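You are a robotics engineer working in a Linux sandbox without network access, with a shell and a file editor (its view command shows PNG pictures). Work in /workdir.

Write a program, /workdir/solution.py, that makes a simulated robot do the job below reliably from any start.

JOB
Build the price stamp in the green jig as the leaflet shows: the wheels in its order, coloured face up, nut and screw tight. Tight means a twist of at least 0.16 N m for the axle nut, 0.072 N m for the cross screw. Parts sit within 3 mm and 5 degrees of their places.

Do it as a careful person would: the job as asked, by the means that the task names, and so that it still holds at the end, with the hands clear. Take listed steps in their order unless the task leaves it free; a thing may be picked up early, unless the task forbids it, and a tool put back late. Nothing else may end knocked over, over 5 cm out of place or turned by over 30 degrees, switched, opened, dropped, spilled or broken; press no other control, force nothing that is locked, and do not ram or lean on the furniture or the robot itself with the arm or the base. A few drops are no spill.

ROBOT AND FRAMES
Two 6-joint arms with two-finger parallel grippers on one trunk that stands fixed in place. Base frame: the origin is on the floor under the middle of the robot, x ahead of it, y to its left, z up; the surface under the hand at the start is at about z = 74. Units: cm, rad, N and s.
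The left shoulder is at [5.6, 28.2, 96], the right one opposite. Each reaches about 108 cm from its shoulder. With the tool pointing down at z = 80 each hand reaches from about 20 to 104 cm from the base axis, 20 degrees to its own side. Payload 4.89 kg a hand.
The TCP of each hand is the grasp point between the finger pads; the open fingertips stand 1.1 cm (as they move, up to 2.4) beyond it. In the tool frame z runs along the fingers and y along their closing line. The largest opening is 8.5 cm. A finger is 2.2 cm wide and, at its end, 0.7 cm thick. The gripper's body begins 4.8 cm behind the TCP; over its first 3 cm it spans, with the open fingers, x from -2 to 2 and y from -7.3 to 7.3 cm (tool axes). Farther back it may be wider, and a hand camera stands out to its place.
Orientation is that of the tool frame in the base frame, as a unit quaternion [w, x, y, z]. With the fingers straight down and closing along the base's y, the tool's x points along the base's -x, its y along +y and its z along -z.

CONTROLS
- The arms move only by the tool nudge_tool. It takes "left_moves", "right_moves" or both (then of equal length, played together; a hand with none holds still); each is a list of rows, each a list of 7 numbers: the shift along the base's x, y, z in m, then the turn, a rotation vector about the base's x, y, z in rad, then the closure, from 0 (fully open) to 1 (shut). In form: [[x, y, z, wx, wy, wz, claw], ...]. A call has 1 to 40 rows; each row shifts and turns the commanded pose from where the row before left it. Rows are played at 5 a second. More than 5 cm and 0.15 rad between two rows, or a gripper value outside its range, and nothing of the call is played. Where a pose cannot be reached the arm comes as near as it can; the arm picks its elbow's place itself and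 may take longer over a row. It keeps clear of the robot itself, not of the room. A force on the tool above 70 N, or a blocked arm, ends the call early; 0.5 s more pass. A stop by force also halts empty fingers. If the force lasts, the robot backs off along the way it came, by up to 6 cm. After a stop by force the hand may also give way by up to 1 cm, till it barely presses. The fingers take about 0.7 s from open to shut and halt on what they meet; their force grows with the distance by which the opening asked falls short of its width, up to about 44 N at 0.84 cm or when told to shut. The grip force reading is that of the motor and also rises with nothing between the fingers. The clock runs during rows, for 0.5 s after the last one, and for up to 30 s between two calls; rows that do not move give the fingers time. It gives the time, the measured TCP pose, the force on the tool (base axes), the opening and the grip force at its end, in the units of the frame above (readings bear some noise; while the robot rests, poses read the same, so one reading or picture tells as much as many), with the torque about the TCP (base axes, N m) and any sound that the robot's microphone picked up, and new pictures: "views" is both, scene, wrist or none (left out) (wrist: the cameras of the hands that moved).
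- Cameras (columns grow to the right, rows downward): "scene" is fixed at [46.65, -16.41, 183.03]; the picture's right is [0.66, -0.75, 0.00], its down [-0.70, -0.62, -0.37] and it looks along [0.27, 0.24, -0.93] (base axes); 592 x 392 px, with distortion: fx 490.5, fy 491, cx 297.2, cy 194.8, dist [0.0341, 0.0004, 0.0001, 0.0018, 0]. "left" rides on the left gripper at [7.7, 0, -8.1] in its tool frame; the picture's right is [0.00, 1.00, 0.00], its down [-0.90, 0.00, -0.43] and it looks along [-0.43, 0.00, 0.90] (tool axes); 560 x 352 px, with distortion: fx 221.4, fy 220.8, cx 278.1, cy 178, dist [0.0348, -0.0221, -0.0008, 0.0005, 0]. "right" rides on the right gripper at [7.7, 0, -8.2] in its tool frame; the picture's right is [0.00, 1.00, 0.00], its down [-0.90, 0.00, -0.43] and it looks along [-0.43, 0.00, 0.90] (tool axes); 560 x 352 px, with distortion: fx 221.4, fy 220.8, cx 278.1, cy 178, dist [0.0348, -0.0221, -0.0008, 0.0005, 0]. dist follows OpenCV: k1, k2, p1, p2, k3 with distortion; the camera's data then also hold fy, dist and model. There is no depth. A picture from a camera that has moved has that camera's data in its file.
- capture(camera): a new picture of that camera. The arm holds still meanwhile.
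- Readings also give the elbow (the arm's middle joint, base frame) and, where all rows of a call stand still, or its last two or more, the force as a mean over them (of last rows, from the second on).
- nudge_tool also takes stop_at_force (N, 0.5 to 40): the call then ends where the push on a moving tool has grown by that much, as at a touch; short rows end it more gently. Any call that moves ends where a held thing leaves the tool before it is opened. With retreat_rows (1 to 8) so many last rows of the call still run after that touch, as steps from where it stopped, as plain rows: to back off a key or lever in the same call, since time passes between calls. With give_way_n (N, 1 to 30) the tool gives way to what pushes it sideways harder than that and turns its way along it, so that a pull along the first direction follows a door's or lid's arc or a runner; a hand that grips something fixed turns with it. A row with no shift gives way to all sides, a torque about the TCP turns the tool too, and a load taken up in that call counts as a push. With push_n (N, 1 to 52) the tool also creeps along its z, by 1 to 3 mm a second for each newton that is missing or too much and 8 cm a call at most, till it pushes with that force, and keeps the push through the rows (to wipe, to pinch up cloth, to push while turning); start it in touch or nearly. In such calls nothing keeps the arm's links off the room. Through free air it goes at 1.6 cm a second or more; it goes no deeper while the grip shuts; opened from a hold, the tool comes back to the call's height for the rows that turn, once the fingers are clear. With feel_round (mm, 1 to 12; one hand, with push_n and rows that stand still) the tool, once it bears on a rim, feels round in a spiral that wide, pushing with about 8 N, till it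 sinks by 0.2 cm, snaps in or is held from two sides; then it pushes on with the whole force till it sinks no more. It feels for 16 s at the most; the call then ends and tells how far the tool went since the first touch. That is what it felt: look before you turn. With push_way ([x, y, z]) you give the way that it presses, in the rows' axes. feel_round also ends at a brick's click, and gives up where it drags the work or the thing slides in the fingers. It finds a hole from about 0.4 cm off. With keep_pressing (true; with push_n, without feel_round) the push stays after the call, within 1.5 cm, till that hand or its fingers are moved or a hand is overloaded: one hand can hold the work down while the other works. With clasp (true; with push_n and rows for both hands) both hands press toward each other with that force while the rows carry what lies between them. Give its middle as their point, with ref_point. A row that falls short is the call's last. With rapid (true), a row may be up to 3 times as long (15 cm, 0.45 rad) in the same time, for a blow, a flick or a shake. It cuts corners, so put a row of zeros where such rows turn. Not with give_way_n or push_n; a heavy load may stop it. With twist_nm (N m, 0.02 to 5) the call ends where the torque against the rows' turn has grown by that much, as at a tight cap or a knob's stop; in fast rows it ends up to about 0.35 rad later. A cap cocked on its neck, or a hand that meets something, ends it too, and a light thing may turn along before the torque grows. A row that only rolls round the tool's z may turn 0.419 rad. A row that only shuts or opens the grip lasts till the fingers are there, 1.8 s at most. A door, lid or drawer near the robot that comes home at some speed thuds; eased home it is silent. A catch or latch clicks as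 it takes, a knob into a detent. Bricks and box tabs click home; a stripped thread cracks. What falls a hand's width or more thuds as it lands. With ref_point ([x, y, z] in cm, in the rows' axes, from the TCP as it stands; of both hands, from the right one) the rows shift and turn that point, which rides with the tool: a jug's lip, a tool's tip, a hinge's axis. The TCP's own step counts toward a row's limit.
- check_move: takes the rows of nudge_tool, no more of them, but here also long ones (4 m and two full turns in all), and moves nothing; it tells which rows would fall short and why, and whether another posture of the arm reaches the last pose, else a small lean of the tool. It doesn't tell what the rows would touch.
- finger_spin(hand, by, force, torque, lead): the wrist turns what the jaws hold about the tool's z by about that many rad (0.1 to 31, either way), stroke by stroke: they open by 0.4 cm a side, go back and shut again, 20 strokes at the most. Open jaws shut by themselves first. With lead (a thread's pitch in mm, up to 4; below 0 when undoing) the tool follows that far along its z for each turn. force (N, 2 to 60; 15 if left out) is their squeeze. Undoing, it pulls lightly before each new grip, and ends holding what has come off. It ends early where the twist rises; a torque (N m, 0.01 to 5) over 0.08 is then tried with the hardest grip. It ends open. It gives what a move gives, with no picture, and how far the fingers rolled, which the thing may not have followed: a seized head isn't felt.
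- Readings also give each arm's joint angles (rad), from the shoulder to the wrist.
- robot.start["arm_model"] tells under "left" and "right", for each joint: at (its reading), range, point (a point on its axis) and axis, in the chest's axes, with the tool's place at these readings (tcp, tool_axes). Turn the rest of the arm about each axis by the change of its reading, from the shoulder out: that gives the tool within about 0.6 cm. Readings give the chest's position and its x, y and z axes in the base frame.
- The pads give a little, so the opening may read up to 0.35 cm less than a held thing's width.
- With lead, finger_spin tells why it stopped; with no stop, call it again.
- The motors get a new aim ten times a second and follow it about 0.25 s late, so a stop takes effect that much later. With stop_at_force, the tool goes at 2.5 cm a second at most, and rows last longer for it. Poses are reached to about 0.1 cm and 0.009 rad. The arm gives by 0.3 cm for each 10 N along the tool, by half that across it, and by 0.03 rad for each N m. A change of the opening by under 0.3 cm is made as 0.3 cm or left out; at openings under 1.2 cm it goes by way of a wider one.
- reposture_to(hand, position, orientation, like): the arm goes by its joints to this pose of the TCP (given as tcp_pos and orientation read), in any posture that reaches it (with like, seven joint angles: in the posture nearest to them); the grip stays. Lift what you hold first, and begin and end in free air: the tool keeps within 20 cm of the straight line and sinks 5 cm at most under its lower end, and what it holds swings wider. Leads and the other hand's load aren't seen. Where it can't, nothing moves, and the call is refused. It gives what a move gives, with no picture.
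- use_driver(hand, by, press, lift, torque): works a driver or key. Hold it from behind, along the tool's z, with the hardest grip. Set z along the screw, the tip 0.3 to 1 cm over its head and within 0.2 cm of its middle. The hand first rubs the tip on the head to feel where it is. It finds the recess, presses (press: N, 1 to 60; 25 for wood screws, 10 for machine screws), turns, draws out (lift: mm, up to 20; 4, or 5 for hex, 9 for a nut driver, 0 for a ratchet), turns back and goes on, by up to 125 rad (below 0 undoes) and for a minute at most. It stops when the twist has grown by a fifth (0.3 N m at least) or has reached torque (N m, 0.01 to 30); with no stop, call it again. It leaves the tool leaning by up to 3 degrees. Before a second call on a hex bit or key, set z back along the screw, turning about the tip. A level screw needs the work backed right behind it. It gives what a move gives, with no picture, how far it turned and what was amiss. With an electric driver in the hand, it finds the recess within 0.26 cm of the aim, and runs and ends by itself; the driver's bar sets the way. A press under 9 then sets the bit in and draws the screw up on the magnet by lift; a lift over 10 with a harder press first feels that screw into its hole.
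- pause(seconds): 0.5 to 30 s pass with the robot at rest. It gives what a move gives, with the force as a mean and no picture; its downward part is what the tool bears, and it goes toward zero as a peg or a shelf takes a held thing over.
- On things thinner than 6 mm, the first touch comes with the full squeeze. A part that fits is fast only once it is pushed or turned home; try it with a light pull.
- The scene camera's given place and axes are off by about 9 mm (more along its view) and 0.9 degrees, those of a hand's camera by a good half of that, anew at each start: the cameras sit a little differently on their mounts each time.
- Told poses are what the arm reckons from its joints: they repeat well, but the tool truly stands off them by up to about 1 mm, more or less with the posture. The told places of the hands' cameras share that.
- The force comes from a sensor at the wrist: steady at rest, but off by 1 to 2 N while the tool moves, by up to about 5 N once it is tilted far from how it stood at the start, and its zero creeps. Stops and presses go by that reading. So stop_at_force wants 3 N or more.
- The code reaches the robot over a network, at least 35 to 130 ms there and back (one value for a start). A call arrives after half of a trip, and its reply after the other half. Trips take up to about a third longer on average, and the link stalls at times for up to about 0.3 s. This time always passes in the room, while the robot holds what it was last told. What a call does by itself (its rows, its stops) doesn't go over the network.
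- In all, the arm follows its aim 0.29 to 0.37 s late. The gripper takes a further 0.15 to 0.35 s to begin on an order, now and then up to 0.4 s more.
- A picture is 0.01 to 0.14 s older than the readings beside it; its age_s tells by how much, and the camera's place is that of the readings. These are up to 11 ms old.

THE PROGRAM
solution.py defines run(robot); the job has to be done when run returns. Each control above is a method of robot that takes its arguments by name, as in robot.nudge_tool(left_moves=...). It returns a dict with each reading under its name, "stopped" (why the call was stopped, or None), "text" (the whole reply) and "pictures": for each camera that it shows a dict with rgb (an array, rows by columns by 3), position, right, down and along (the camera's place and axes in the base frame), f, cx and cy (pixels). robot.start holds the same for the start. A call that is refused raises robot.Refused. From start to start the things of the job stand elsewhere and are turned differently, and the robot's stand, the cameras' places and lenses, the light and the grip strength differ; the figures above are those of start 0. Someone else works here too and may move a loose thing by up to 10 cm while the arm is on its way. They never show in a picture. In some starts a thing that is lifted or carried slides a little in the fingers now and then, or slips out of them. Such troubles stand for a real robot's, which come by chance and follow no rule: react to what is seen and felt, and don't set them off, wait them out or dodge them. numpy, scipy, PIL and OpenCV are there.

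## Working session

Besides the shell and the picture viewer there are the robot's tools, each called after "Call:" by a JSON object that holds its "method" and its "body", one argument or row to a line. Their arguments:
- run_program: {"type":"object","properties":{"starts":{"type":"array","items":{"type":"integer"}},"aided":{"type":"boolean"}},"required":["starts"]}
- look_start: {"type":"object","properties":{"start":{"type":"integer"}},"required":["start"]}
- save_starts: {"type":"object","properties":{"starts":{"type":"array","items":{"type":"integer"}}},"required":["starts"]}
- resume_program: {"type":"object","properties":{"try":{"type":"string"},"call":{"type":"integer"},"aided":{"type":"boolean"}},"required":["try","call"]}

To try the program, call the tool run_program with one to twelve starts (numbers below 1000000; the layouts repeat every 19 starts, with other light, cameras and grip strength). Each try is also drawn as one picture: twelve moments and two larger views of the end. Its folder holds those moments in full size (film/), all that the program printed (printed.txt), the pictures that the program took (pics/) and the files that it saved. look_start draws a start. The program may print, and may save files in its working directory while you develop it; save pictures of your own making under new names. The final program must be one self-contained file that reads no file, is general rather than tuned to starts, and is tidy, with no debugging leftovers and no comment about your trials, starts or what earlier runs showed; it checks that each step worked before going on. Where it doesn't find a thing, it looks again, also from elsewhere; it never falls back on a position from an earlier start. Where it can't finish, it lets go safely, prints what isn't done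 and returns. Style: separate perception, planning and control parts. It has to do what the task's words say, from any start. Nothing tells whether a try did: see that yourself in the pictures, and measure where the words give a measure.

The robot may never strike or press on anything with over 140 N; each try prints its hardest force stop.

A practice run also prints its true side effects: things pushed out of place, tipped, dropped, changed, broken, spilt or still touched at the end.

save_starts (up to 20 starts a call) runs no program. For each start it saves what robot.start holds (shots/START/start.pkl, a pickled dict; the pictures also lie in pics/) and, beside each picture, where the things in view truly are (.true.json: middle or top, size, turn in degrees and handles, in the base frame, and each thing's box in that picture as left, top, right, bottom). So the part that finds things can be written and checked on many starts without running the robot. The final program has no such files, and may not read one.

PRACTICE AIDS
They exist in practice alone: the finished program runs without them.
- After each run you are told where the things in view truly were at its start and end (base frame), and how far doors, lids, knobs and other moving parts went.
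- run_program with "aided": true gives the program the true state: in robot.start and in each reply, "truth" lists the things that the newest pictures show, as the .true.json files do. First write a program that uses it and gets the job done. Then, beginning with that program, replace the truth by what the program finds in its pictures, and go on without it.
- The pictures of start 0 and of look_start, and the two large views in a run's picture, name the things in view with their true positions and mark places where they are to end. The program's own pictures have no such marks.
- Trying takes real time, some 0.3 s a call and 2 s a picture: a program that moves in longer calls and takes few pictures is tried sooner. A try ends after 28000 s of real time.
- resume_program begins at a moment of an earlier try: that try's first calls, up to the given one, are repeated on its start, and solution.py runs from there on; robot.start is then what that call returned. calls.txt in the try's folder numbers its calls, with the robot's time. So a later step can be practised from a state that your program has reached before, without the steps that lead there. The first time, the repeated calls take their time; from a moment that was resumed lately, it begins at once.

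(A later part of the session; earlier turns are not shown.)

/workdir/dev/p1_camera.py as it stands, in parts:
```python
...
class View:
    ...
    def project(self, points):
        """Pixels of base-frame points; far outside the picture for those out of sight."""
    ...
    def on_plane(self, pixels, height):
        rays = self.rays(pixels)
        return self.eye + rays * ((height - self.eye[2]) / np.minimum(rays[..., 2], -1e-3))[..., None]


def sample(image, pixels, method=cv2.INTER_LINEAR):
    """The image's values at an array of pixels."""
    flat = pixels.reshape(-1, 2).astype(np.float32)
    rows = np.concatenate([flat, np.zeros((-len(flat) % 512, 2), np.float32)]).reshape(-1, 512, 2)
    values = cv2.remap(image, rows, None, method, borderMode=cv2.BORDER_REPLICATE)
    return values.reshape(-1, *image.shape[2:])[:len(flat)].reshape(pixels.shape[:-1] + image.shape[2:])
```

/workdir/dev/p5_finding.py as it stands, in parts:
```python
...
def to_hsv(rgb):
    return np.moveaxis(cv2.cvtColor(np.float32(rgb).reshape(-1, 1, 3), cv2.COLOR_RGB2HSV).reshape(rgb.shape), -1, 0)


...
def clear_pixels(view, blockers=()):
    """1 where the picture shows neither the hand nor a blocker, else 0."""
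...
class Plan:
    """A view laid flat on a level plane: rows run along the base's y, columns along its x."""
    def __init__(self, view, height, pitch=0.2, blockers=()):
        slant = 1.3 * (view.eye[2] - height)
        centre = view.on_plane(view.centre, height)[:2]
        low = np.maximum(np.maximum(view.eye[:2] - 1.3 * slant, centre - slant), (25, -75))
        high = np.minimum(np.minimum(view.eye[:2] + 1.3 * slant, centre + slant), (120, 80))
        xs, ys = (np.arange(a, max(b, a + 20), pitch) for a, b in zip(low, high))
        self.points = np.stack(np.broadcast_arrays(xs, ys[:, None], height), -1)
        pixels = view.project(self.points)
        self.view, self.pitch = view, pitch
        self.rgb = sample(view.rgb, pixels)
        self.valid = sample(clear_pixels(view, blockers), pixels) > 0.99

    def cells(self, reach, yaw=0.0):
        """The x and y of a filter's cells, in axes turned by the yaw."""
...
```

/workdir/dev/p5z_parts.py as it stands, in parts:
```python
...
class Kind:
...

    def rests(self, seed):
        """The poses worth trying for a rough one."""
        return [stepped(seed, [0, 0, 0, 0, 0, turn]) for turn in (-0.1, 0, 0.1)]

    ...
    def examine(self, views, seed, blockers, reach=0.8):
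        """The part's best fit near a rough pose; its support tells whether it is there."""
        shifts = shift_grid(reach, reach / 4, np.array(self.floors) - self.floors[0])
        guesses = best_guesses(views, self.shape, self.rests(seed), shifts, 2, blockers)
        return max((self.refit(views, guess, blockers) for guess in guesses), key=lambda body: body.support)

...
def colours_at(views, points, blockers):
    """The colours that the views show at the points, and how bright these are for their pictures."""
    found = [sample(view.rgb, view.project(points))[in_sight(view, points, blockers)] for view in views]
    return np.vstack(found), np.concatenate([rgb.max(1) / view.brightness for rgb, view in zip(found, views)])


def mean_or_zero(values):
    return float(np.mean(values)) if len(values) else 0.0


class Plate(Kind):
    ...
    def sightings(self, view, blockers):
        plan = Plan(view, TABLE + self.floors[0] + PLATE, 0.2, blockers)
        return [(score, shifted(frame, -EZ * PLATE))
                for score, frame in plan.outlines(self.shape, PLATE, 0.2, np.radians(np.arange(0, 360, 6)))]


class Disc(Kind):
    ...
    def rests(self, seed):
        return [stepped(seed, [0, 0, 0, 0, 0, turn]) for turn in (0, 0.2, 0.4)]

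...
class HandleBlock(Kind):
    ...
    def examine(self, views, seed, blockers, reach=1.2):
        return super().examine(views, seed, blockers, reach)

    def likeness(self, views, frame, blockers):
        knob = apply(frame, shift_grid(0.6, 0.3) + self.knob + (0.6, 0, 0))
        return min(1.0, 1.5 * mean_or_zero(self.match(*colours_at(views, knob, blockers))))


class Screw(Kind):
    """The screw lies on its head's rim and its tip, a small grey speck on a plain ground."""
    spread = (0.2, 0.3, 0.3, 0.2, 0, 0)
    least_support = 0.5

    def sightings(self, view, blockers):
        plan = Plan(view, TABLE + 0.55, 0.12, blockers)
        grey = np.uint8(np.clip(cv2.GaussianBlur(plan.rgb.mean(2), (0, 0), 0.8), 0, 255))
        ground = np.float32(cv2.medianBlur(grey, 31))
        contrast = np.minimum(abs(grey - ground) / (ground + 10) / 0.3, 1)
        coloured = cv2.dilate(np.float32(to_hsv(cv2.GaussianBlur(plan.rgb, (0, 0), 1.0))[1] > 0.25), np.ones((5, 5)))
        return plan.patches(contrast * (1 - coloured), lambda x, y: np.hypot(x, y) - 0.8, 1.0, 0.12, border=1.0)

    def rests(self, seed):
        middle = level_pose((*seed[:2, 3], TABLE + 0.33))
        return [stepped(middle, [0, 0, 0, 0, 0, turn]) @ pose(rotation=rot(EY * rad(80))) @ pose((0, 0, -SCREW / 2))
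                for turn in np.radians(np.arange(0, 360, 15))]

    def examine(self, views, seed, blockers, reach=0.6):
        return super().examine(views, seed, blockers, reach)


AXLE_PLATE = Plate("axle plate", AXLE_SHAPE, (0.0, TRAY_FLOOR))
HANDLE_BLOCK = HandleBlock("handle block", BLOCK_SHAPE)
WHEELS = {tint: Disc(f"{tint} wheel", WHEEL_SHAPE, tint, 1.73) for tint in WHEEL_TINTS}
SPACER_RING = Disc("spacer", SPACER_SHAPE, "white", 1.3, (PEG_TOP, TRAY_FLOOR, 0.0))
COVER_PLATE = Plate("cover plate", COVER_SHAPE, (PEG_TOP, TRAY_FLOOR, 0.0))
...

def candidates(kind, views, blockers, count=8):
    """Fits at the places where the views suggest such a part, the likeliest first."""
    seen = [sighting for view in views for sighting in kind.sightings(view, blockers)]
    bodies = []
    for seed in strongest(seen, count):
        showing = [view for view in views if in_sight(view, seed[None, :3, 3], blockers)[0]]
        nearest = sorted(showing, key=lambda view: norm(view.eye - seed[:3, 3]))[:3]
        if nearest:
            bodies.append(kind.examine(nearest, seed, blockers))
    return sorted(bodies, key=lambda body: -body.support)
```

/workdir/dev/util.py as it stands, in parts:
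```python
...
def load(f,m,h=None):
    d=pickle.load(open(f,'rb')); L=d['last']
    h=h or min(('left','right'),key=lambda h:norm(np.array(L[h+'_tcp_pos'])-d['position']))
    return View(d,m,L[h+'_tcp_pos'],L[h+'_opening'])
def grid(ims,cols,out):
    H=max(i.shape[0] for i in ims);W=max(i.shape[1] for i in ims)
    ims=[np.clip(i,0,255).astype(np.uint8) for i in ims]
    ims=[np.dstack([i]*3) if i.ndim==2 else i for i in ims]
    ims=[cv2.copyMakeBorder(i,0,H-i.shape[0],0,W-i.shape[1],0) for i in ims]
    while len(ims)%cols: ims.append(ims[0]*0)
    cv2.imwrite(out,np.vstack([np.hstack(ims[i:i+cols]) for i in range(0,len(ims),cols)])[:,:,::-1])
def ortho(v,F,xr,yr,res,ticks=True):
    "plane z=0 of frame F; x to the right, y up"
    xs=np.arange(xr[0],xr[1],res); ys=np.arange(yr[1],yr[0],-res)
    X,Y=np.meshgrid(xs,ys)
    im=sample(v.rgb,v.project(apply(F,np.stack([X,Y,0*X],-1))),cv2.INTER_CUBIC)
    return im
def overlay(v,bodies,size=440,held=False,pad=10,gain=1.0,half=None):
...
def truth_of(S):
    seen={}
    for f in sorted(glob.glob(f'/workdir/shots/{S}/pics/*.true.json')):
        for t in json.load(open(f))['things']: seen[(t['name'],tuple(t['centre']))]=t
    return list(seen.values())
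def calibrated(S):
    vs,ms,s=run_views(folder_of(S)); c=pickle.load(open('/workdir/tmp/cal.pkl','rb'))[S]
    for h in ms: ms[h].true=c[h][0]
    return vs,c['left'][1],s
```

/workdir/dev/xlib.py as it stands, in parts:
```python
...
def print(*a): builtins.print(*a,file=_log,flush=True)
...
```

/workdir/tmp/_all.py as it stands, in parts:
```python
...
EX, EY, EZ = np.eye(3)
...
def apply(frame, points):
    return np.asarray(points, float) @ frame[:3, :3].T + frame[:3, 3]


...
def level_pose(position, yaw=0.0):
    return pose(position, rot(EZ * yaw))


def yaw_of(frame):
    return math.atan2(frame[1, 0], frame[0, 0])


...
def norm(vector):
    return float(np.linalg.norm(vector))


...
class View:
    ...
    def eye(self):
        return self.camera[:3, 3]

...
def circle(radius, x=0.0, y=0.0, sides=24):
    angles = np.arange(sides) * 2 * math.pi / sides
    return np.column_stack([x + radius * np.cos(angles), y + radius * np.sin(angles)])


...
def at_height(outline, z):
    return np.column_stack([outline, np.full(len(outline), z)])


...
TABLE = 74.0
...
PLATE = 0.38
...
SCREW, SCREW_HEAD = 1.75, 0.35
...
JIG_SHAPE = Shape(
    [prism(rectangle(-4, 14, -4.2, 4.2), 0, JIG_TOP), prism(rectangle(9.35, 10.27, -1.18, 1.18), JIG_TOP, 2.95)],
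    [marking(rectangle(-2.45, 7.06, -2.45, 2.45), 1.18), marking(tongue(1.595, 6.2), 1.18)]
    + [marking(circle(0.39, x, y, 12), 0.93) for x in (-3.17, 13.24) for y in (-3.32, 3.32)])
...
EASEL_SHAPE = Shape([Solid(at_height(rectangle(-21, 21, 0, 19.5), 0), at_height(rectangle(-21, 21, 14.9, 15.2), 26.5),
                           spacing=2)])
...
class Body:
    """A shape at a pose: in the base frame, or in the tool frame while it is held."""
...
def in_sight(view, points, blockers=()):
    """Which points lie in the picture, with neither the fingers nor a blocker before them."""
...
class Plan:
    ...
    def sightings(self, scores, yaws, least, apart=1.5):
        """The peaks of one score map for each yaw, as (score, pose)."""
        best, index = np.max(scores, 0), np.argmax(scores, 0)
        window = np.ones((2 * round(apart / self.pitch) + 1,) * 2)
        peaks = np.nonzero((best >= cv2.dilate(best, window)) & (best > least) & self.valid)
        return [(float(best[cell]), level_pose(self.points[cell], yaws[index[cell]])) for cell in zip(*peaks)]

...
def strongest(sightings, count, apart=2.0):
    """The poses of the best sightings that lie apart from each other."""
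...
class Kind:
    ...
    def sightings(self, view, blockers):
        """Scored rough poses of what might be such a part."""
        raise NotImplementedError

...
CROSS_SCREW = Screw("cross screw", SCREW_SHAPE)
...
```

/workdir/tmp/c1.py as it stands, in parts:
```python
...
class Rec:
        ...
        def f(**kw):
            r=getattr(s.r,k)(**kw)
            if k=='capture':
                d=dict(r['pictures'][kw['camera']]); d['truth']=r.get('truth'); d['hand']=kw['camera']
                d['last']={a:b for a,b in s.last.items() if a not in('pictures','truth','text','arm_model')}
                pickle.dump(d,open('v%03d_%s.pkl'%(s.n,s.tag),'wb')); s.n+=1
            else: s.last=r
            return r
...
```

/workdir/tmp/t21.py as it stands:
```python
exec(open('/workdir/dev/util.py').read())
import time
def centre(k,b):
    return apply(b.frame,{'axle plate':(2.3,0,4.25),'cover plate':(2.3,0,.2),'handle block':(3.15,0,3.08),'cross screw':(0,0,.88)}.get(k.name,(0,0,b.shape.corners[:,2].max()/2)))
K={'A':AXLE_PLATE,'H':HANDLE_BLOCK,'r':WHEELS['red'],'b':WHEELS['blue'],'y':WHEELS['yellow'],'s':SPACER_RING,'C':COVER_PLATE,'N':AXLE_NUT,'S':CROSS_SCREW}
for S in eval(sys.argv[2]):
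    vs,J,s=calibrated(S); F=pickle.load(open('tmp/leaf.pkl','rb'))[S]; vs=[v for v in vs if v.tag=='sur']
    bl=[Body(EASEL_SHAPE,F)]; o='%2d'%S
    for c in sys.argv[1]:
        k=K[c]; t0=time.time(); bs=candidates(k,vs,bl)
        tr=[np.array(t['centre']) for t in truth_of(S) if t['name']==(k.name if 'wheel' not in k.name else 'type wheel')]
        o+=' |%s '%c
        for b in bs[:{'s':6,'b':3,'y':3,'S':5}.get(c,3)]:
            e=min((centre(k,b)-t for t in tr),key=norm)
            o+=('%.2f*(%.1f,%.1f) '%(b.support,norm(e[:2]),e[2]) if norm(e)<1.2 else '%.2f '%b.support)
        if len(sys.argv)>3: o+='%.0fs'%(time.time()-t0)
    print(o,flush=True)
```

```bash
cd /workdir; cat tmp/o1 tmp/o2; top -bn1 | head -12
```

```text
 0 |A 0.90*(0.0,0.0) 0.52 0.47*(0.6,0.0) 23s |H 0.81*(0.1,-0.0) 0.19 0.07*(0.7,0.9) 5s |C 0.93*(0.0,0.1) 0.79 0.65 22s |N 0.74*(0.0,-0.0) 0.71 0.62 2s |S 0.66 0.60 0.59 0.55 0.49 5s
 1 |A 0.82*(0.0,-0.1) 0.61 0.47 25s |H 0.81*(0.0,-0.0) 0.11 0.10 6s |C 0.96*(0.0,-0.1) 0.75 0.62*(0.1,-0.1) 27s |N 0.66*(0.1,-0.2) 0.34 0.33 2s |S 0.67*(0.0,-0.1) 0.57 0.56 0.49 0.48 6s
 2 |A 0.95*(0.0,-0.0) 0.48 0.48 31s |H 0.77*(0.1,0.1) 0.14 0.11 7s |C 0.94*(0.1,-0.1) 0.88 0.67 25s |N 0.90*(0.0,-0.1) 0.36 0.36 1s |S 0.57 0.54 0.54 0.52 0.51 5s
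 3 |A 0.90*(0.0,0.1) 0.60 0.49 28s |H 0.82*(0.0,-0.0) 0.19 0.12 6s |C 0.96*(0.1,0.1) 0.74 0.62*(0.1,-0.1) 28s |N 0.79*(0.0,-0.0) 0.34 0.30 2s |S 0.78*(0.1,0.0) 0.55 0.42 0.42 0.41 6s
 4 |A 0.66*(0.1,0.1) 0.47 0.38 28s |H 0.81*(0.1,-0.0) 0.09 0.06*(0.3,-0.0) 5s |C 0.94*(0.1,-0.0) 0.61*(0.2,-0.0) 0.58 22s |N 0.77*(0.1,-0.1) 0.36 0.26 1s |S 0.56*(0.1,0.0) 0.46 0.43 0.43 0.40 5s
 5 |A 0.90*(0.0,0.1) 0.57 0.50 26s |H 0.91*(0.1,-0.0) 0.28 0.16 7s |C 0.91*(0.0,-0.1) 0.83 0.68*(0.0,-0.1) 27s |N 0.89*(0.0,0.0) 0.59 0.58 1s |S 0.72 0.53 0.53 0.51 0.44 4s
 6 |A 0.79*(0.1,0.1) 0.51 0.43 20s |H 0.80*(0.0,-0.0) 0.32*(1.0,-0.2) 0.13 6s |C 0.82*(0.1,-0.0) 0.70 0.58*(0.2,-0.1) 19s |N 0.81*(0.1,-0.1) 0.48 0.34 1s |S 0.62 0.59*(0.3,0.2) 0.50 0.45 0.39 5s
 7 |A 0.86*(0.0,0.0) 0.58 0.42 26s |H 0.74*(0.1,0.0) 0.12 0.10 5s |C 0.97*(0.0,-0.0) 0.75 0.59*(0.0,-0.0) 27s |N 0.66*(0.1,-0.1) 0.30 0.28 1s |S 0.78*(0.1,-0.0) 0.50 0.46 0.46 0.45 5s
 8 |A 0.82*(0.1,0.0) 0.51 0.46 22s |H 0.85*(0.1,0.0) 0.37 0.22 5s |C 0.85*(0.0,-0.1) 0.71 0.61*(0.0,-0.1) 16s |N 0.85*(0.1,-0.1) 0.53 0.52 1s |S 0.68 0.67 0.53 0.52 0.44 4s
 9 |A 0.74*(0.0,0.1) 0.54 0.43 21s |H 0.84*(0.0,-0.0) 0.18 0.15 5s |C 0.98*(0.0,0.0) 0.63*(0.0,0.0) 0.49 21s |N 0.65 0.63*(0.3,-0.2) 0.44 1s |S 0.48 0.43 0.42 0.37 0.31 5s
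10 |A 0.80*(0.1,0.2) 0.52 0.40  |H 0.62*(0.1,-0.1) 0.22 0.08  |C 0.89*(0.1,-0.0) 0.57 0.55*(0.1,0.0)  |N 0.65*(0.2,0.1) 0.58 0.41  |S 0.73*(0.1,-0.0) 0.52 0.51 0.50 0.47 
11 |A 0.89*(0.1,0.1) 0.53 0.53  |H 0.77*(0.2,-0.0) 0.15 0.14  |C 0.79 0.77*(0.1,0.0) 0.68  |N 0.85*(0.1,-0.1) 0.51 0.43  |S 0.74 0.68 0.64 0.62 0.58 
12 |A 0.86*(0.0,0.0) 0.52 0.45  |H 0.85*(0.1,-0.0) 0.26 0.10  |C 0.94*(0.0,-0.1) 0.71 0.64*(0.2,-0.1)  |N 0.73*(0.2,-0.1) 0.69 0.67  |S 0.78*(0.1,-0.2) 0.55 0.51 0.49 0.49 
13 |A 0.88*(0.1,0.1) 0.50 0.47*(0.2,-0.0)  |H 0.75*(0.1,0.0) 0.07 0.07  |C 0.90*(0.1,0.0) 0.76 0.64  |N 0.68*(0.1,-0.0) 0.57 0.45  |S 0.65 0.49 0.43 0.41 0.40 
14 |A 0.93*(0.1,0.0) 0.53*(0.3,0.1) 0.44  |H 0.88*(0.1,-0.0) 0.08 0.08  |C 0.81 0.81*(0.1,-0.0) 0.67  |N 0.89*(0.0,-0.0) 0.46 0.37  |S 0.62 0.59 0.55 0.50 0.47 
15 |A 0.78*(0.1,0.1) 0.58 0.41*(0.4,0.1)  |H 0.65*(0.1,0.1) 0.19 0.15  |C 0.96*(0.0,-0.1) 0.67 0.62*(0.1,-0.0)  |N 0.68*(0.1,-0.1) 0.46 0.33  |S 0.76*(0.1,0.0) 0.70 0.55 0.51 0.51 
16 |A 0.80*(0.1,-0.0) 0.56 0.52  |H 0.70*(0.1,-0.1) 0.13 0.09  |C 0.93*(0.1,-0.1) 0.65*(0.1,-0.2) 0.54  |N 0.68*(0.1,-0.0) 0.46 0.37  |S 0.72*(0.1,-0.1) 0.59 0.51 0.49 0.44 
17 |A 0.90*(0.0,0.0) 0.46 0.38*(0.3,0.1)  |H 0.78*(0.1,0.0) 0.26 0.20  |C 0.79*(0.1,0.1) 0.76 0.56*(0.1,0.0)  |N 0.81*(0.1,-0.0) 0.37 0.30  |S 0.63 0.58 0.52 0.44 0.29 
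18 |A 0.81*(0.0,0.1) 0.51 0.44  |H 0.80*(0.0,0.0) 0.12*(0.6,-0.3) 0.08  |C 0.94*(0.0,-0.0) 0.75 0.65*(0.0,-0.1)  |N 0.74*(0.1,0.0) 0.51 0.32  |S 0.66 0.51 0.46*(0.3,0.1) 0.44 0.44 
top - 01:50:09 up  1:53,  0 users,  load average: 2.21, 2.15, 1.35
Tasks: 81 total, 1 running, 80 sleep, 0 d-sleep, 0 stopped, 0 zombie
%Cpu(s):  0.0 us,  0.0 sy,  0.0 ni, 95.1 id,  2.4 wa,  0.0 hi,  0.0 si,  2.4 st 
MiB Mem :   3984.7 total,   3225.8 free,    337.3 used,    644.7 buff/cache     
MiB Swap:      0.0 total,      0.0 free,      0.0 used.   3647.5 avail Mem 

  PID USER      PR  NI    VIRT    RES    SHR S  %CPU  %MEM     TIME+ COMMAND
    1 root      10 -10   65460  13068   9916 S   4.9   0.3   0:29.57 process_a+
    2 root      20   0       0      0      0 S   0.0   0.0   0:00.00 kthreadd
    3 root      20   0       0      0      0 S   0.0   0.0   0:00.00 pool_work+
    4 root       0 -20       0      0      0 I   0.0   0.0   0:00.00 kworker/R+
    5 root       0 -20       0      0      0 I   0.0   0.0   0:00.00 kworker/R+
```

```bash
cd /workdir; cat > tmp/t22.py <<'E'
exec(open('/workdir/dev/util.py').read())
rows=[]
for S in (0,2,5,6,8,9,11,13,14,17,18):
    vs,J,s=calibrated(S); F=pickle.load(open('tmp/leaf.pkl','rb'))[S]; vs=[v for v in vs if v.tag=='sur']
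    bl=[Body(EASEL_SHAPE,F),Body(JIG_SHAPE,J)]
    c=np.array([t['centre'] for t in truth_of(S) if t['name']=='cross screw'][0])
    seen=[x for v in vs for x in CROSS_SCREW.sightings(v,bl)]
    print(S,'true',sorted([round(s,2) for s,f in seen if norm(f[:2,3]-c[:2])<.9])[::-1],'top',[round(max(s for s,g in seen if g is f),2) for f in strongest(seen,8)])
    def near(p): return sorted([v for v in vs if in_sight(v,p[None],bl)[0]],key=lambda v:norm(v.eye-p))
    ims=[ortho(v,level_pose(c),(-3,3),(-3,3),.05)*1.4 for v in near(c)[:3]]+[np.zeros((120,10,3))]
    ims+=[ortho(near(f[:3,3])[0],f,(-3,3),(-3,3),.05)*1.4 for f in strongest(seen,8) if near(f[:3,3])]
    rows.append(np.hstack([i[:120] for i in ims]))
grid(rows,1,'tmp/a.png')
E
python3 tmp/t22.py
```

```text
0 true [0.69, 0.59, 0.53, 0.51, 0.46, 0.36, 0.15] top [0.86, 0.78, 0.77, 0.73, 0.72, 0.71, 0.71, 0.7]
2 true [0.39, 0.38] top [0.76, 0.76, 0.71, 0.7, 0.69, 0.68, 0.67, 0.64]
5 true [0.59, 0.58, 0.55, 0.53, 0.51, 0.48] top [0.76, 0.73, 0.71, 0.71, 0.69, 0.69, 0.68, 0.68]
6 true [0.73, 0.65, 0.63, 0.48, 0.39] top [0.77, 0.76, 0.75, 0.73, 0.72, 0.66, 0.66, 0.65]
8 true [0.63, 0.57, 0.5, 0.45] top [0.76, 0.74, 0.69, 0.69, 0.68, 0.64, 0.64, 0.64]
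9 true [0.57, 0.48, 0.46, 0.35, 0.3] top [0.92, 0.9, 0.87, 0.84, 0.76, 0.75, 0.75, 0.73]
11 true [0.68, 0.63, 0.61, 0.55, 0.48, 0.41] top [0.79, 0.78, 0.77, 0.75, 0.74, 0.73, 0.72, 0.72]
13 true [0.57, 0.56, 0.56, 0.52, 0.45, 0.33] top [0.82, 0.76, 0.68, 0.66, 0.65, 0.64, 0.64, 0.63]
14 true [0.64, 0.6, 0.58, 0.51, 0.32] top [0.76, 0.76, 0.76, 0.75, 0.74, 0.73, 0.71, 0.7]
17 true [0.48, 0.43, 0.37, 0.36] top [0.73, 0.73, 0.73, 0.69, 0.69, 0.68, 0.67, 0.65]
18 true [0.68, 0.65, 0.63, 0.63, 0.63] top [0.73, 0.72, 0.72, 0.72, 0.71, 0.68, 0.68, 0.62]
```

View /workdir/tmp/a.png

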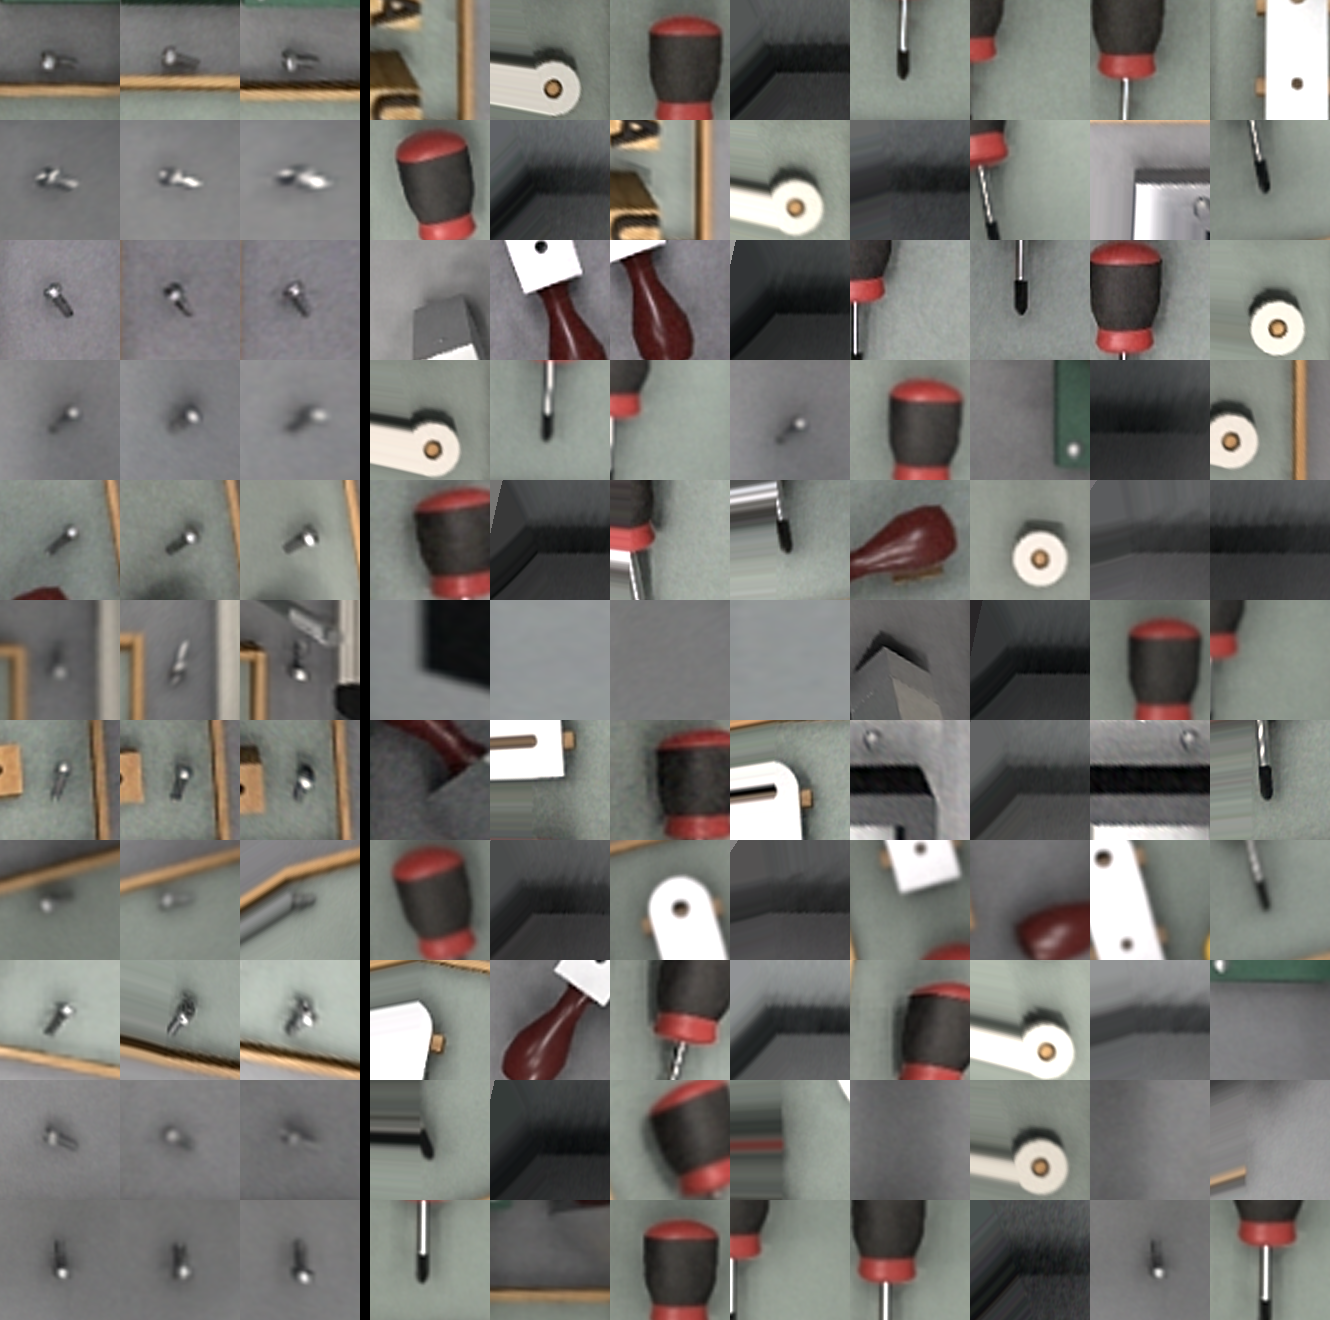

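```bash
cd /workdir; python3 - <<'E'
s=open('dev/p5z_parts.py').read()
a=s.index('        plan = Plan(view, TABLE + 0.55, 0.12, blockers)'); b=s.index('    def rests(self, seed):\n        middle')
s=s[:a]+'''        plan = Plan(view, TABLE + 0.55, 0.12, blockers)
        smooth = cv2.GaussianBlur(plan.rgb, (0, 0), 1.0)
        ground = np.float32(cv2.medianBlur(np.uint8(np.clip(smooth.mean(2), 0, 255)), 41))
        contrast = abs(smooth.mean(2) - ground) / (ground + 10)
        coloured = ndimage.binary_dilation(to_hsv(smooth)[1] > 0.22, iterations=2)
        seen = []
        for level in (0.08, 0.16):
            blobs = ndimage.binary_dilation(((contrast > level) & ~coloured) | ~plan.valid, iterations=2)
            labels, _ = ndimage.label(blobs)
            for label, box in enumerate(ndimage.find_objects(labels), 1):
                blob = labels[box] == label
                if 1.0 < blob.sum() * plan.pitch ** 2 < 5.0 and plan.valid[box][blob].all():
                    points = plan.points[box][blob]
                    short, long = sorted(cv2.minAreaRect(np.float32(points[:, :2]))[1])
                    if 1.3 < long < 3.2 and 0.8 < short < 2.2:
                        score = min(0.25, contrast[box][blob].mean()) * (1 - coloured[box][blob].mean()) ** 3
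                        seen.append((score, level_pose(points.mean(0))))
        return seen

'''+s[b:]
s=s.replace("plan = Plan(view, TABLE + self.floors[0] + PLATE, 0.2, blockers)","plan = Plan(view, TABLE + self.floors[0] + PLATE, 0.28, blockers)").replace("np.arange(0, 360, 6)))]","np.arange(0, 360, 7.5)))]")
s=s.replace("for seed in strongest(seen, count):","for seed in strongest(confirmed(seen), count):")
s=s.replace('''def candidates(''','''def confirmed(sightings):
    """The sightings, each with the scores of the best others at its place added."""
    scores = np.array([score for score, _ in sightings])
    places = np.array([frame[:2, 3] for _, frame in sightings])
    return [(score + np.sort(scores[np.linalg.norm(places - frame[:2, 3], axis=1) < 0.9])[-4:].sum(), frame)
            for score, frame in sightings]


def candidates(''')
open('dev/p5z_parts.py','w').write(s)
s=open('dev/p5_finding.py').read()
s=s.replace('''        slant = 1.3 * (view.eye[2] - height)
        centre = view.on_plane(view.centre, height)[:2]
        low = np.maximum(np.maximum(view.eye[:2] - 1.3 * slant, centre - slant), (25, -75))
        high = np.minimum(np.minimum(view.eye[:2] + 1.3 * slant, centre + slant), (120, 80))
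        xs, ys = (np.arange(a, max(b, a + 20), pitch) for a, b in zip(low, high))
''','''        reach = 1.5 * (view.eye[2] - height)
        xs, ys = (np.arange(-reach, reach, pitch) + middle for middle in view.eye[:2])
''')
s=s.replace('''        pixels = view.project(self.points)
        self.view, self.pitch = view, pitch
        self.rgb = sample(view.rgb, pixels)
        self.valid = sample(clear_pixels(view, blockers), pixels) > 0.99
''','''        pixels = view.project(self.points)
        valid = sample(clear_pixels(view, blockers), pixels) > 0.99
        used = (ndimage.find_objects(np.uint8(valid)) or [np.s_[:9, :9]])[0]
        self.points, self.valid, self.pitch = self.points[used], valid[used], pitch
        self.rgb = sample(view.rgb, pixels[used])
''')
open('dev/p5_finding.py','w').write(s)
E
sed -i 's/bl=\[Body(EASEL_SHAPE,F)\]/bl=[Body(EASEL_SHAPE,F),Body(JIG_SHAPE,J)]/' tmp/t21.py
export OMP_NUM_THREADS=1 OPENBLAS_NUM_THREADS=1; python3 tmp/t21.py S 'range(0,10)' t > tmp/o1 & python3 tmp/t21.py S 'range(10,19)' > tmp/o2; wait; cat tmp/o1 tmp/o2; python3 -m cProfile -s tottime tmp/t21.py A '[0]' t | head -20
```

```text
 0 |S 0.52 0.49 0.49 0.47 0.46 5s
 1 |S 0.68*(0.0,-0.1) 0.62 0.57 0.57 0.48 5s
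 2 |S 0.85*(0.2,-0.1) 0.66 0.58 0.52 0.52 5s
 3 |S 0.79*(0.1,0.0) 0.59 0.58 0.54 0.36 5s
 4 |S 0.50*(0.1,-0.1) 0.49 0.49 0.46 0.44 5s
 5 |S 0.85*(0.1,0.1) 0.70 0.65 0.53 0.46 5s
 6 |S 0.62 0.61*(0.3,0.2) 0.58 0.44 0.41 4s
 7 |S 0.76*(0.1,-0.0) 0.73 0.45 0.44 0.41 4s
 8 |S 0.75*(0.1,-0.0) 0.66 0.59 0.55 0.48 5s
 9 |S 0.59*(0.4,-0.4) 0.58 0.51 0.51 0.48 3s
10 |S 0.72*(0.1,0.0) 0.58 0.50 0.49 0.47 
11 |S 0.76*(0.1,0.1) 0.70 0.60 0.54 0.50 
12 |S 0.80*(0.1,-0.2) 0.64 0.54 0.51 0.50 
13 |S 0.59*(0.2,-0.2) 0.48 0.41 0.36 0.36 
14 |S 0.87*(0.1,-0.1) 0.61 0.52 0.51 0.50 
15 |S 0.80*(0.1,-0.4) 0.51 0.50 0.47 0.45 
16 |S 0.79*(0.2,-0.1) 0.61 0.59 0.53 0.51 
17 |S 0.58 0.57*(0.5,-0.0) 0.56 0.50 0.39 
18 |S 0.80 0.67 0.53 0.52 0.49 
 0 |A 0.90*(0.0,0.0) 0.54 0.46*(0.2,0.0) 9s
         911946 function calls (895836 primitive calls) in 9.496 seconds

   Ordered by: internal time

   ncalls  tottime  percall  cumtime  percall filename:lineno(function)
     1152    5.688    0.005    5.688    0.005 {filter2D}
    25531    0.650    0.000    0.650    0.000 {method 'reduce' of 'numpy.ufunc' objects}
     6480    0.283    0.000    0.684    0.000 _all.py:220(hides)
     2124    0.233    0.000    0.360    0.000 _all.py:123(project)
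      960    0.184    0.000    0.184    0.000 {remap}
      324    0.173    0.001    0.173    0.001 {method 'argmax' of 'numpy.ndarray' objects}
      888    0.113    0.000    6.400    0.007 {built-in method builtins.sum}
     8332    0.106    0.000    0.108    0.000 _all.py:38(apply)
       12    0.079    0.007    6.503    0.542 _all.py:571(outlines)
     1728    0.077    0.000    0.121    0.000 _all.py:577(<genexpr>)
       32    0.073    0.002    0.130    0.004 _all.py:104(__init__)
    67/65    0.064    0.001    0.070    0.001 {built-in method _imp.create_dynamic}
     4174    0.063    0.000    0.063    0.000 {Rodrigues}
      288    0.063    0.000    0.352    0.001 _all.py:406(nearest_edges)
```

```bash
cd /workdir; python3 - <<'E'
s=open('dev/p5z_parts.py').read()
s=s.replace('''        return super().examine(views, seed, blockers, reach)


AXLE_PLATE''','''        return super().examine(views, seed, blockers, reach)

    def likeness(self, views, frame, blockers):
        """Bare steel, with nothing but plain ground or wood close round it."""
        middle = apply(frame, (0, 0, SCREW / 2))
        around = apply(level_pose(middle, yaw_of(frame)), at_height(circle(1.0) * (1.45, 1.0), 0))
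        along = apply(frame, np.outer(np.linspace(0.2, SCREW - 0.1, 9), EZ))
        shares = []
        for view in views:
            (rgb, ring), (steel, body) = (colours_at([view], points, blockers) for points in (around, along))
            ring = ring[to_hsv(rgb)[1] < 0.22] if len(ring) else ring
            if len(ring) > 8 and len(body):
                ground = np.median(ring)
                plain = np.mean(abs(np.log(ring / ground)) < 0.22)
                shares.append(plain ** 3 * np.mean((to_hsv(steel)[1] < 0.2) & (body > 0.35 * ground)))
        return min(1.0, 1.15 * mean_or_zero(shares))


AXLE_PLATE''')
open('dev/p5z_parts.py','w').write(s)
E
cat > tmp/t22.py <<'E'
exec(open('/workdir/dev/util.py').read())
rows=[]
for S in eval(sys.argv[1]):
    vs,J,s=calibrated(S); F=pickle.load(open('tmp/leaf.pkl','rb'))[S]; vs=[v for v in vs if v.tag=='sur']
    bl=[Body(EASEL_SHAPE,F),Body(JIG_SHAPE,J)]
    t=[t for t in truth_of(S) if t['name']=='cross screw'][0]; c=np.array(t['centre'])
    bs=candidates(CROSS_SCREW,vs,bl,10)
    print(S,t['yaw'],[('%.2f'%b.support)+('*%d'%np.degrees(yaw_of(b.frame)) if norm(apply(b.frame,(0,0,.88))-c)<1 else '') for b in bs[:5]])
    def near(p): return sorted([v for v in vs if in_sight(v,p[None],bl)[0]],key=lambda v:norm(v.eye-p)) or vs
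    rows.append(np.hstack([overlay(near(b.frame[:3,3])[0],[b],size=130,half=20,gain=1.4) for b in bs[:4]]))
grid(rows,2,sys.argv[2])
E
export OMP_NUM_THREADS=1 OPENBLAS_NUM_THREADS=1; python3 tmp/t22.py 'range(0,10)' tmp/a.png > tmp/o1 & python3 tmp/t22.py 'range(10,19)' tmp/b.png > tmp/o2; wait; cat tmp/o1 tmp/o2; python3 -c "
import cv2,numpy as np
cv2.imwrite('tmp/a.png',np.vstack([cv2.imread('tmp/a.png'),cv2.imread('tmp/b.png')]))"
```

```text
0 -65.0 ['0.47', '0.46', '0.44', '0.27', '0.26']
1 126.0 ['0.68*-104', '0.45', '0.44', '0.43', '0.34']
2 -12.0 ['0.85*165', '0.42', '0.40', '0.28', '0.25']
3 -111.0 ['0.79*15', '0.52', '0.33', '0.32', '0.29']
4 -159.0 ['0.50*45', '0.44', '0.39', '0.32', '0.32']
5 -50.0 ['0.85*119', '0.53', '0.40', '0.39', '0.31']
6 167.0 ['0.61*74', '0.47', '0.40', '0.27', '0.26']
7 129.0 ['0.76*0', '0.73', '0.38', '0.33', '0.33']
8 -85.0 ['0.75*44', '0.59', '0.48', '0.37', '0.37']
9 75.0 ['0.58', '0.51*-104', '0.43', '0.34', '0.32']
10 -168.0 ['0.72*75', '0.47', '0.32', '0.29', '0.26']
11 -48.0 ['0.68*75', '0.52', '0.43', '0.42', '0.39']
12 -107.0 ['0.80*74', '0.64', '0.39', '0.28', '0.24']
13 66.0 ['0.46*179', '0.35', '0.32', '0.29', '0.25']
14 -122.0 ['0.86*59', '0.52', '0.39', '0.38', '0.33']
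15 -51.0 ['0.80*120', '0.41', '0.34', '0.32', '0.26']
16 74.0 ['0.73*-105', '0.60', '0.57', '0.46', '0.44']
17 -81.0 ['0.57*149', '0.40', '0.34', '0.20', '0.16']
18 90.0 ['0.80', '0.67', '0.51', '0.48', '0.46*59']
```

View /workdir/tmp/a.png

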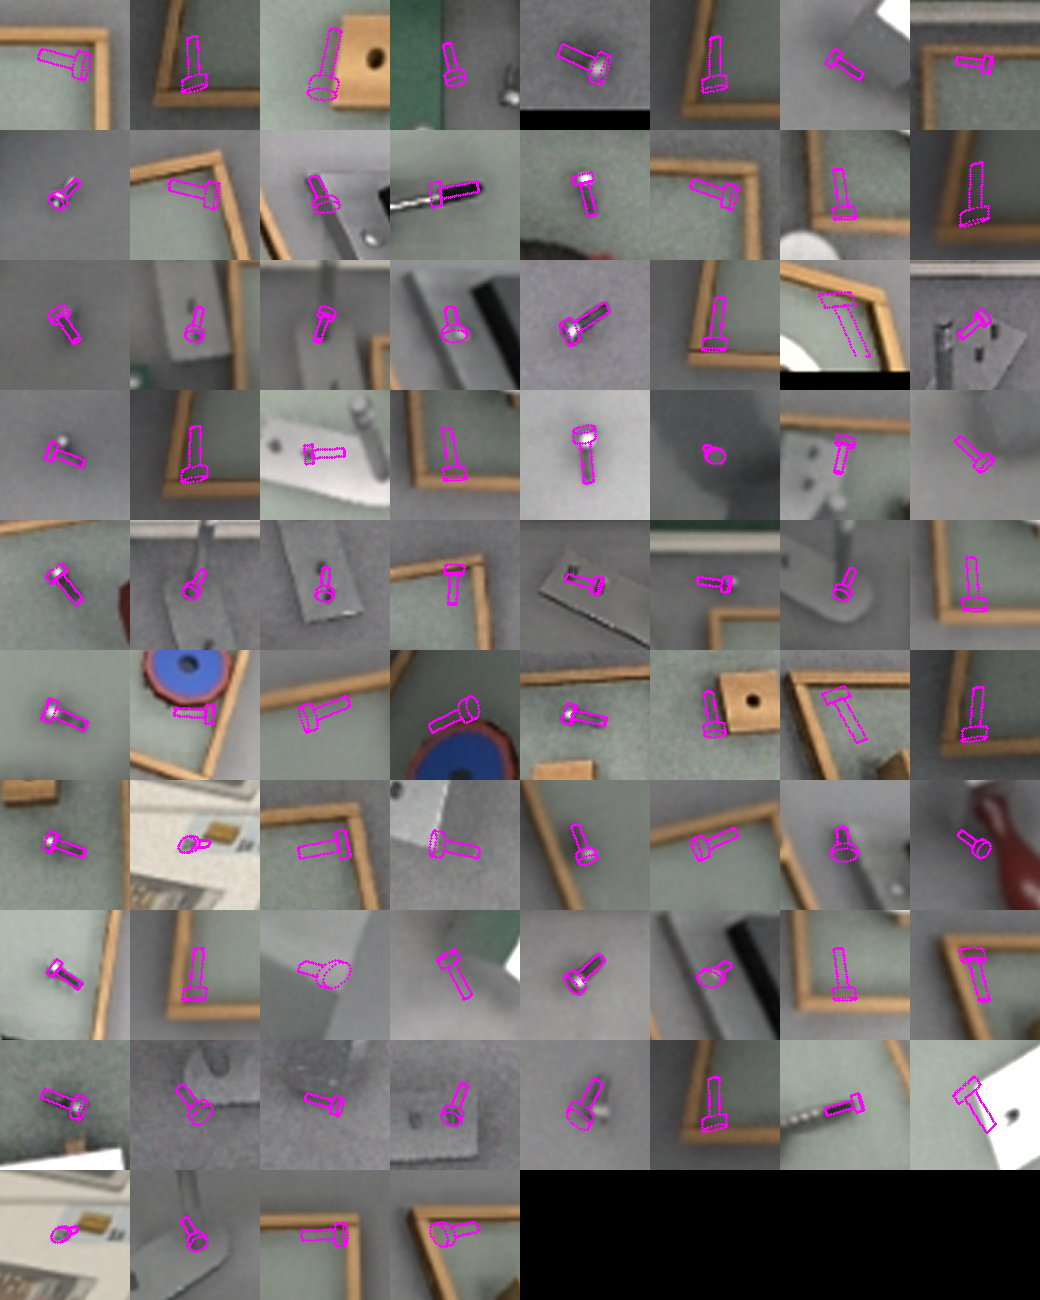

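```bash
cd /workdir; python3 - <<'E'
s=open('dev/p5z_parts.py').read()
s=s.replace('''                shares.append(plain ** 3 * np.mean((to_hsv(steel)[1] < 0.2) & (body > 0.35 * ground)))
''','''                stands_out = min(1.0, np.mean(abs(body - ground)) / ground / 0.1)
                shares.append(plain ** 3 * stands_out * np.mean((to_hsv(steel)[1] < 0.2) & (body > 0.35 * ground)))
''')
s=s.replace('''        plan = Plan(view, TABLE + 0.55, 0.12, blockers)
        smooth''','''        plan = Plan(view, TABLE + 0.55, 0.12)
        smooth''')
s=s.replace('''                        score = min(0.25, contrast[box][blob].mean()) * (1 - coloured[box][blob].mean()) ** 3
                        seen.append((score, level_pose(points.mean(0))))
        return seen
''','''                        score = min(0.25, contrast[box][blob].mean()) * (1 - coloured[box][blob].mean()) ** 3
                        seen.append((score, level_pose(points.mean(0))))
        return [(score, frame) for score, frame in seen if in_sight(view, frame[None, :3, 3], blockers)[0]]
''')
open('dev/p5z_parts.py','w').write(s)
E
export OMP_NUM_THREADS=1 OPENBLAS_NUM_THREADS=1; python3 tmp/t21.py rbysS 'range(0,10)' > tmp/o1 & python3 tmp/t21.py rbysS 'range(10,19)' > tmp/o2; wait; cat tmp/o1 tmp/o2 | sed 's/([0-9.,-]*)//g'
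```

```text
 0 |r 0.88* 0.14 0.06  |b 0.89* 0.87*  |y 0.93* 0.91* 0.42  |s 0.89* 0.89* 0.87* 0.86* 0.56 0.50  |S 0.47 0.25 0.24 0.17 0.17 
 1 |r 0.78* 0.15 0.11  |b 0.83* 0.74*  |y 0.90* 0.79* 0.42  |s 0.88* 0.86* 0.84* 0.83* 0.48 0.46  |S 0.68* 0.40 0.29 0.25 0.21 
 2 |r 0.74* 0.05  |b 0.84* 0.74*  |y 0.87* 0.65* 0.35  |s 0.87* 0.86* 0.86* 0.84* 0.59 0.45  |S 0.85* 0.42 0.28 0.22 0.17 
 3 |r 0.67* 0.10 0.00  |b 0.64* 0.63*  |y 0.72* 0.63* 0.35  |s 0.88* 0.88* 0.84* 0.81* 0.44 0.33  |S 0.79* 0.32 0.26 0.24 0.21 
 4 |r 0.70* 0.13 0.05  |b 0.81* 0.60*  |y 0.79* 0.71* 0.34  |s 0.87* 0.86* 0.86* 0.83* 0.35 0.22  |S 0.50* 0.39 0.38 0.27 0.24 
 5 |r 0.86* 0.05 0.00  |b 0.93* 0.90*  |y 0.94* 0.89* 0.49  |s 0.89* 0.89* 0.85* 0.83* 0.72 0.52  |S 0.85* 0.35 0.32 0.28 0.25 
 6 |r 0.72* 0.09 0.08  |b 0.75* 0.73*  |y 0.88* 0.77* 0.35  |s 0.89* 0.86* 0.85* 0.85* 0.44 0.39  |S 0.61* 0.40 0.25 0.24 0.24 
 7 |r 0.73* 0.14 0.03  |b 0.80* 0.65*  |y 0.83* 0.76* 0.30  |s 0.90* 0.87* 0.87* 0.84* 0.33 0.22  |S 0.76* 0.38 0.32 0.27 0.19 
 8 |r 0.82* 0.00  |b 0.91* 0.90*  |y 0.94* 0.91* 0.42  |s 0.89* 0.87* 0.87* 0.86* 0.53 0.45  |S 0.75* 0.58 0.36 0.30 0.25 
 9 |r 0.90* 0.12 0.05  |b 0.94* 0.82*  |y 0.93* 0.93* 0.36  |s 0.90* 0.89* 0.87* 0.86* 0.46 0.36  |S 0.58 0.51* 0.43 0.24 0.17 
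10 |r 0.76* 0.12 0.05  |b 0.83* 0.71*  |y 0.92* 0.81* 0.36  |s 0.87* 0.87* 0.83* 0.69* 0.33 0.31  |S 0.72* 0.33 0.22 0.13 0.11 
11 |r 0.75* 0.04  |b 0.85* 0.80*  |y 0.89* 0.72* 0.40  |s 0.90* 0.89* 0.85* 0.84* 0.52 0.47  |S 0.68* 0.55 0.35 0.30 0.27 
12 |r 0.74* 0.13 0.07  |b 0.86* 0.85*  |y 0.95* 0.94* 0.40  |s 0.91* 0.88* 0.87* 0.82* 0.46 0.43  |S 0.80* 0.64 0.30 0.24 0.22 
13 |r 0.81* 0.10 0.05  |b 0.89* 0.88*  |y 0.83* 0.69* 0.30  |s 0.87* 0.86* 0.84* 0.84* 0.40 0.31  |S 0.46* 0.29 0.29 0.25 0.21 
14 |r 0.75* 0.22 0.10  |b 0.73* 0.65*  |y 0.88* 0.82* 0.42  |s 0.90* 0.87* 0.86* 0.85* 0.58 0.44  |S 0.86* 0.35 0.33 0.27 0.09 
15 |r 0.79* 0.12 0.06  |b 0.91* 0.73*  |y 0.85* 0.79* 0.31  |s 0.86* 0.86* 0.84* 0.83* 0.38 0.24  |S 0.80* 0.41 0.26 0.26 0.25 
16 |r 0.70* 0.20 0.05  |b 0.79* 0.74*  |y 0.68* 0.65* 0.40  |s 0.85* 0.84* 0.81* 0.79* 0.48 0.46  |S 0.73* 0.57 0.46 0.38 0.31 
17 |r 0.79* 0.34 0.13  |b 0.64* 0.60*  |y 0.70* 0.63* 0.28  |s 0.84* 0.84* 0.81* 0.80* 0.43 0.33  |S 0.57* 0.34 0.20 0.19 0.13 
18 |r 0.78* 0.13 0.07  |b 0.71* 0.69*  |y 0.94* 0.90* 0.40  |s 0.90* 0.89* 0.86* 0.84* 0.51 0.41  |S 0.67 0.47 0.47 0.46* 0.38 
```

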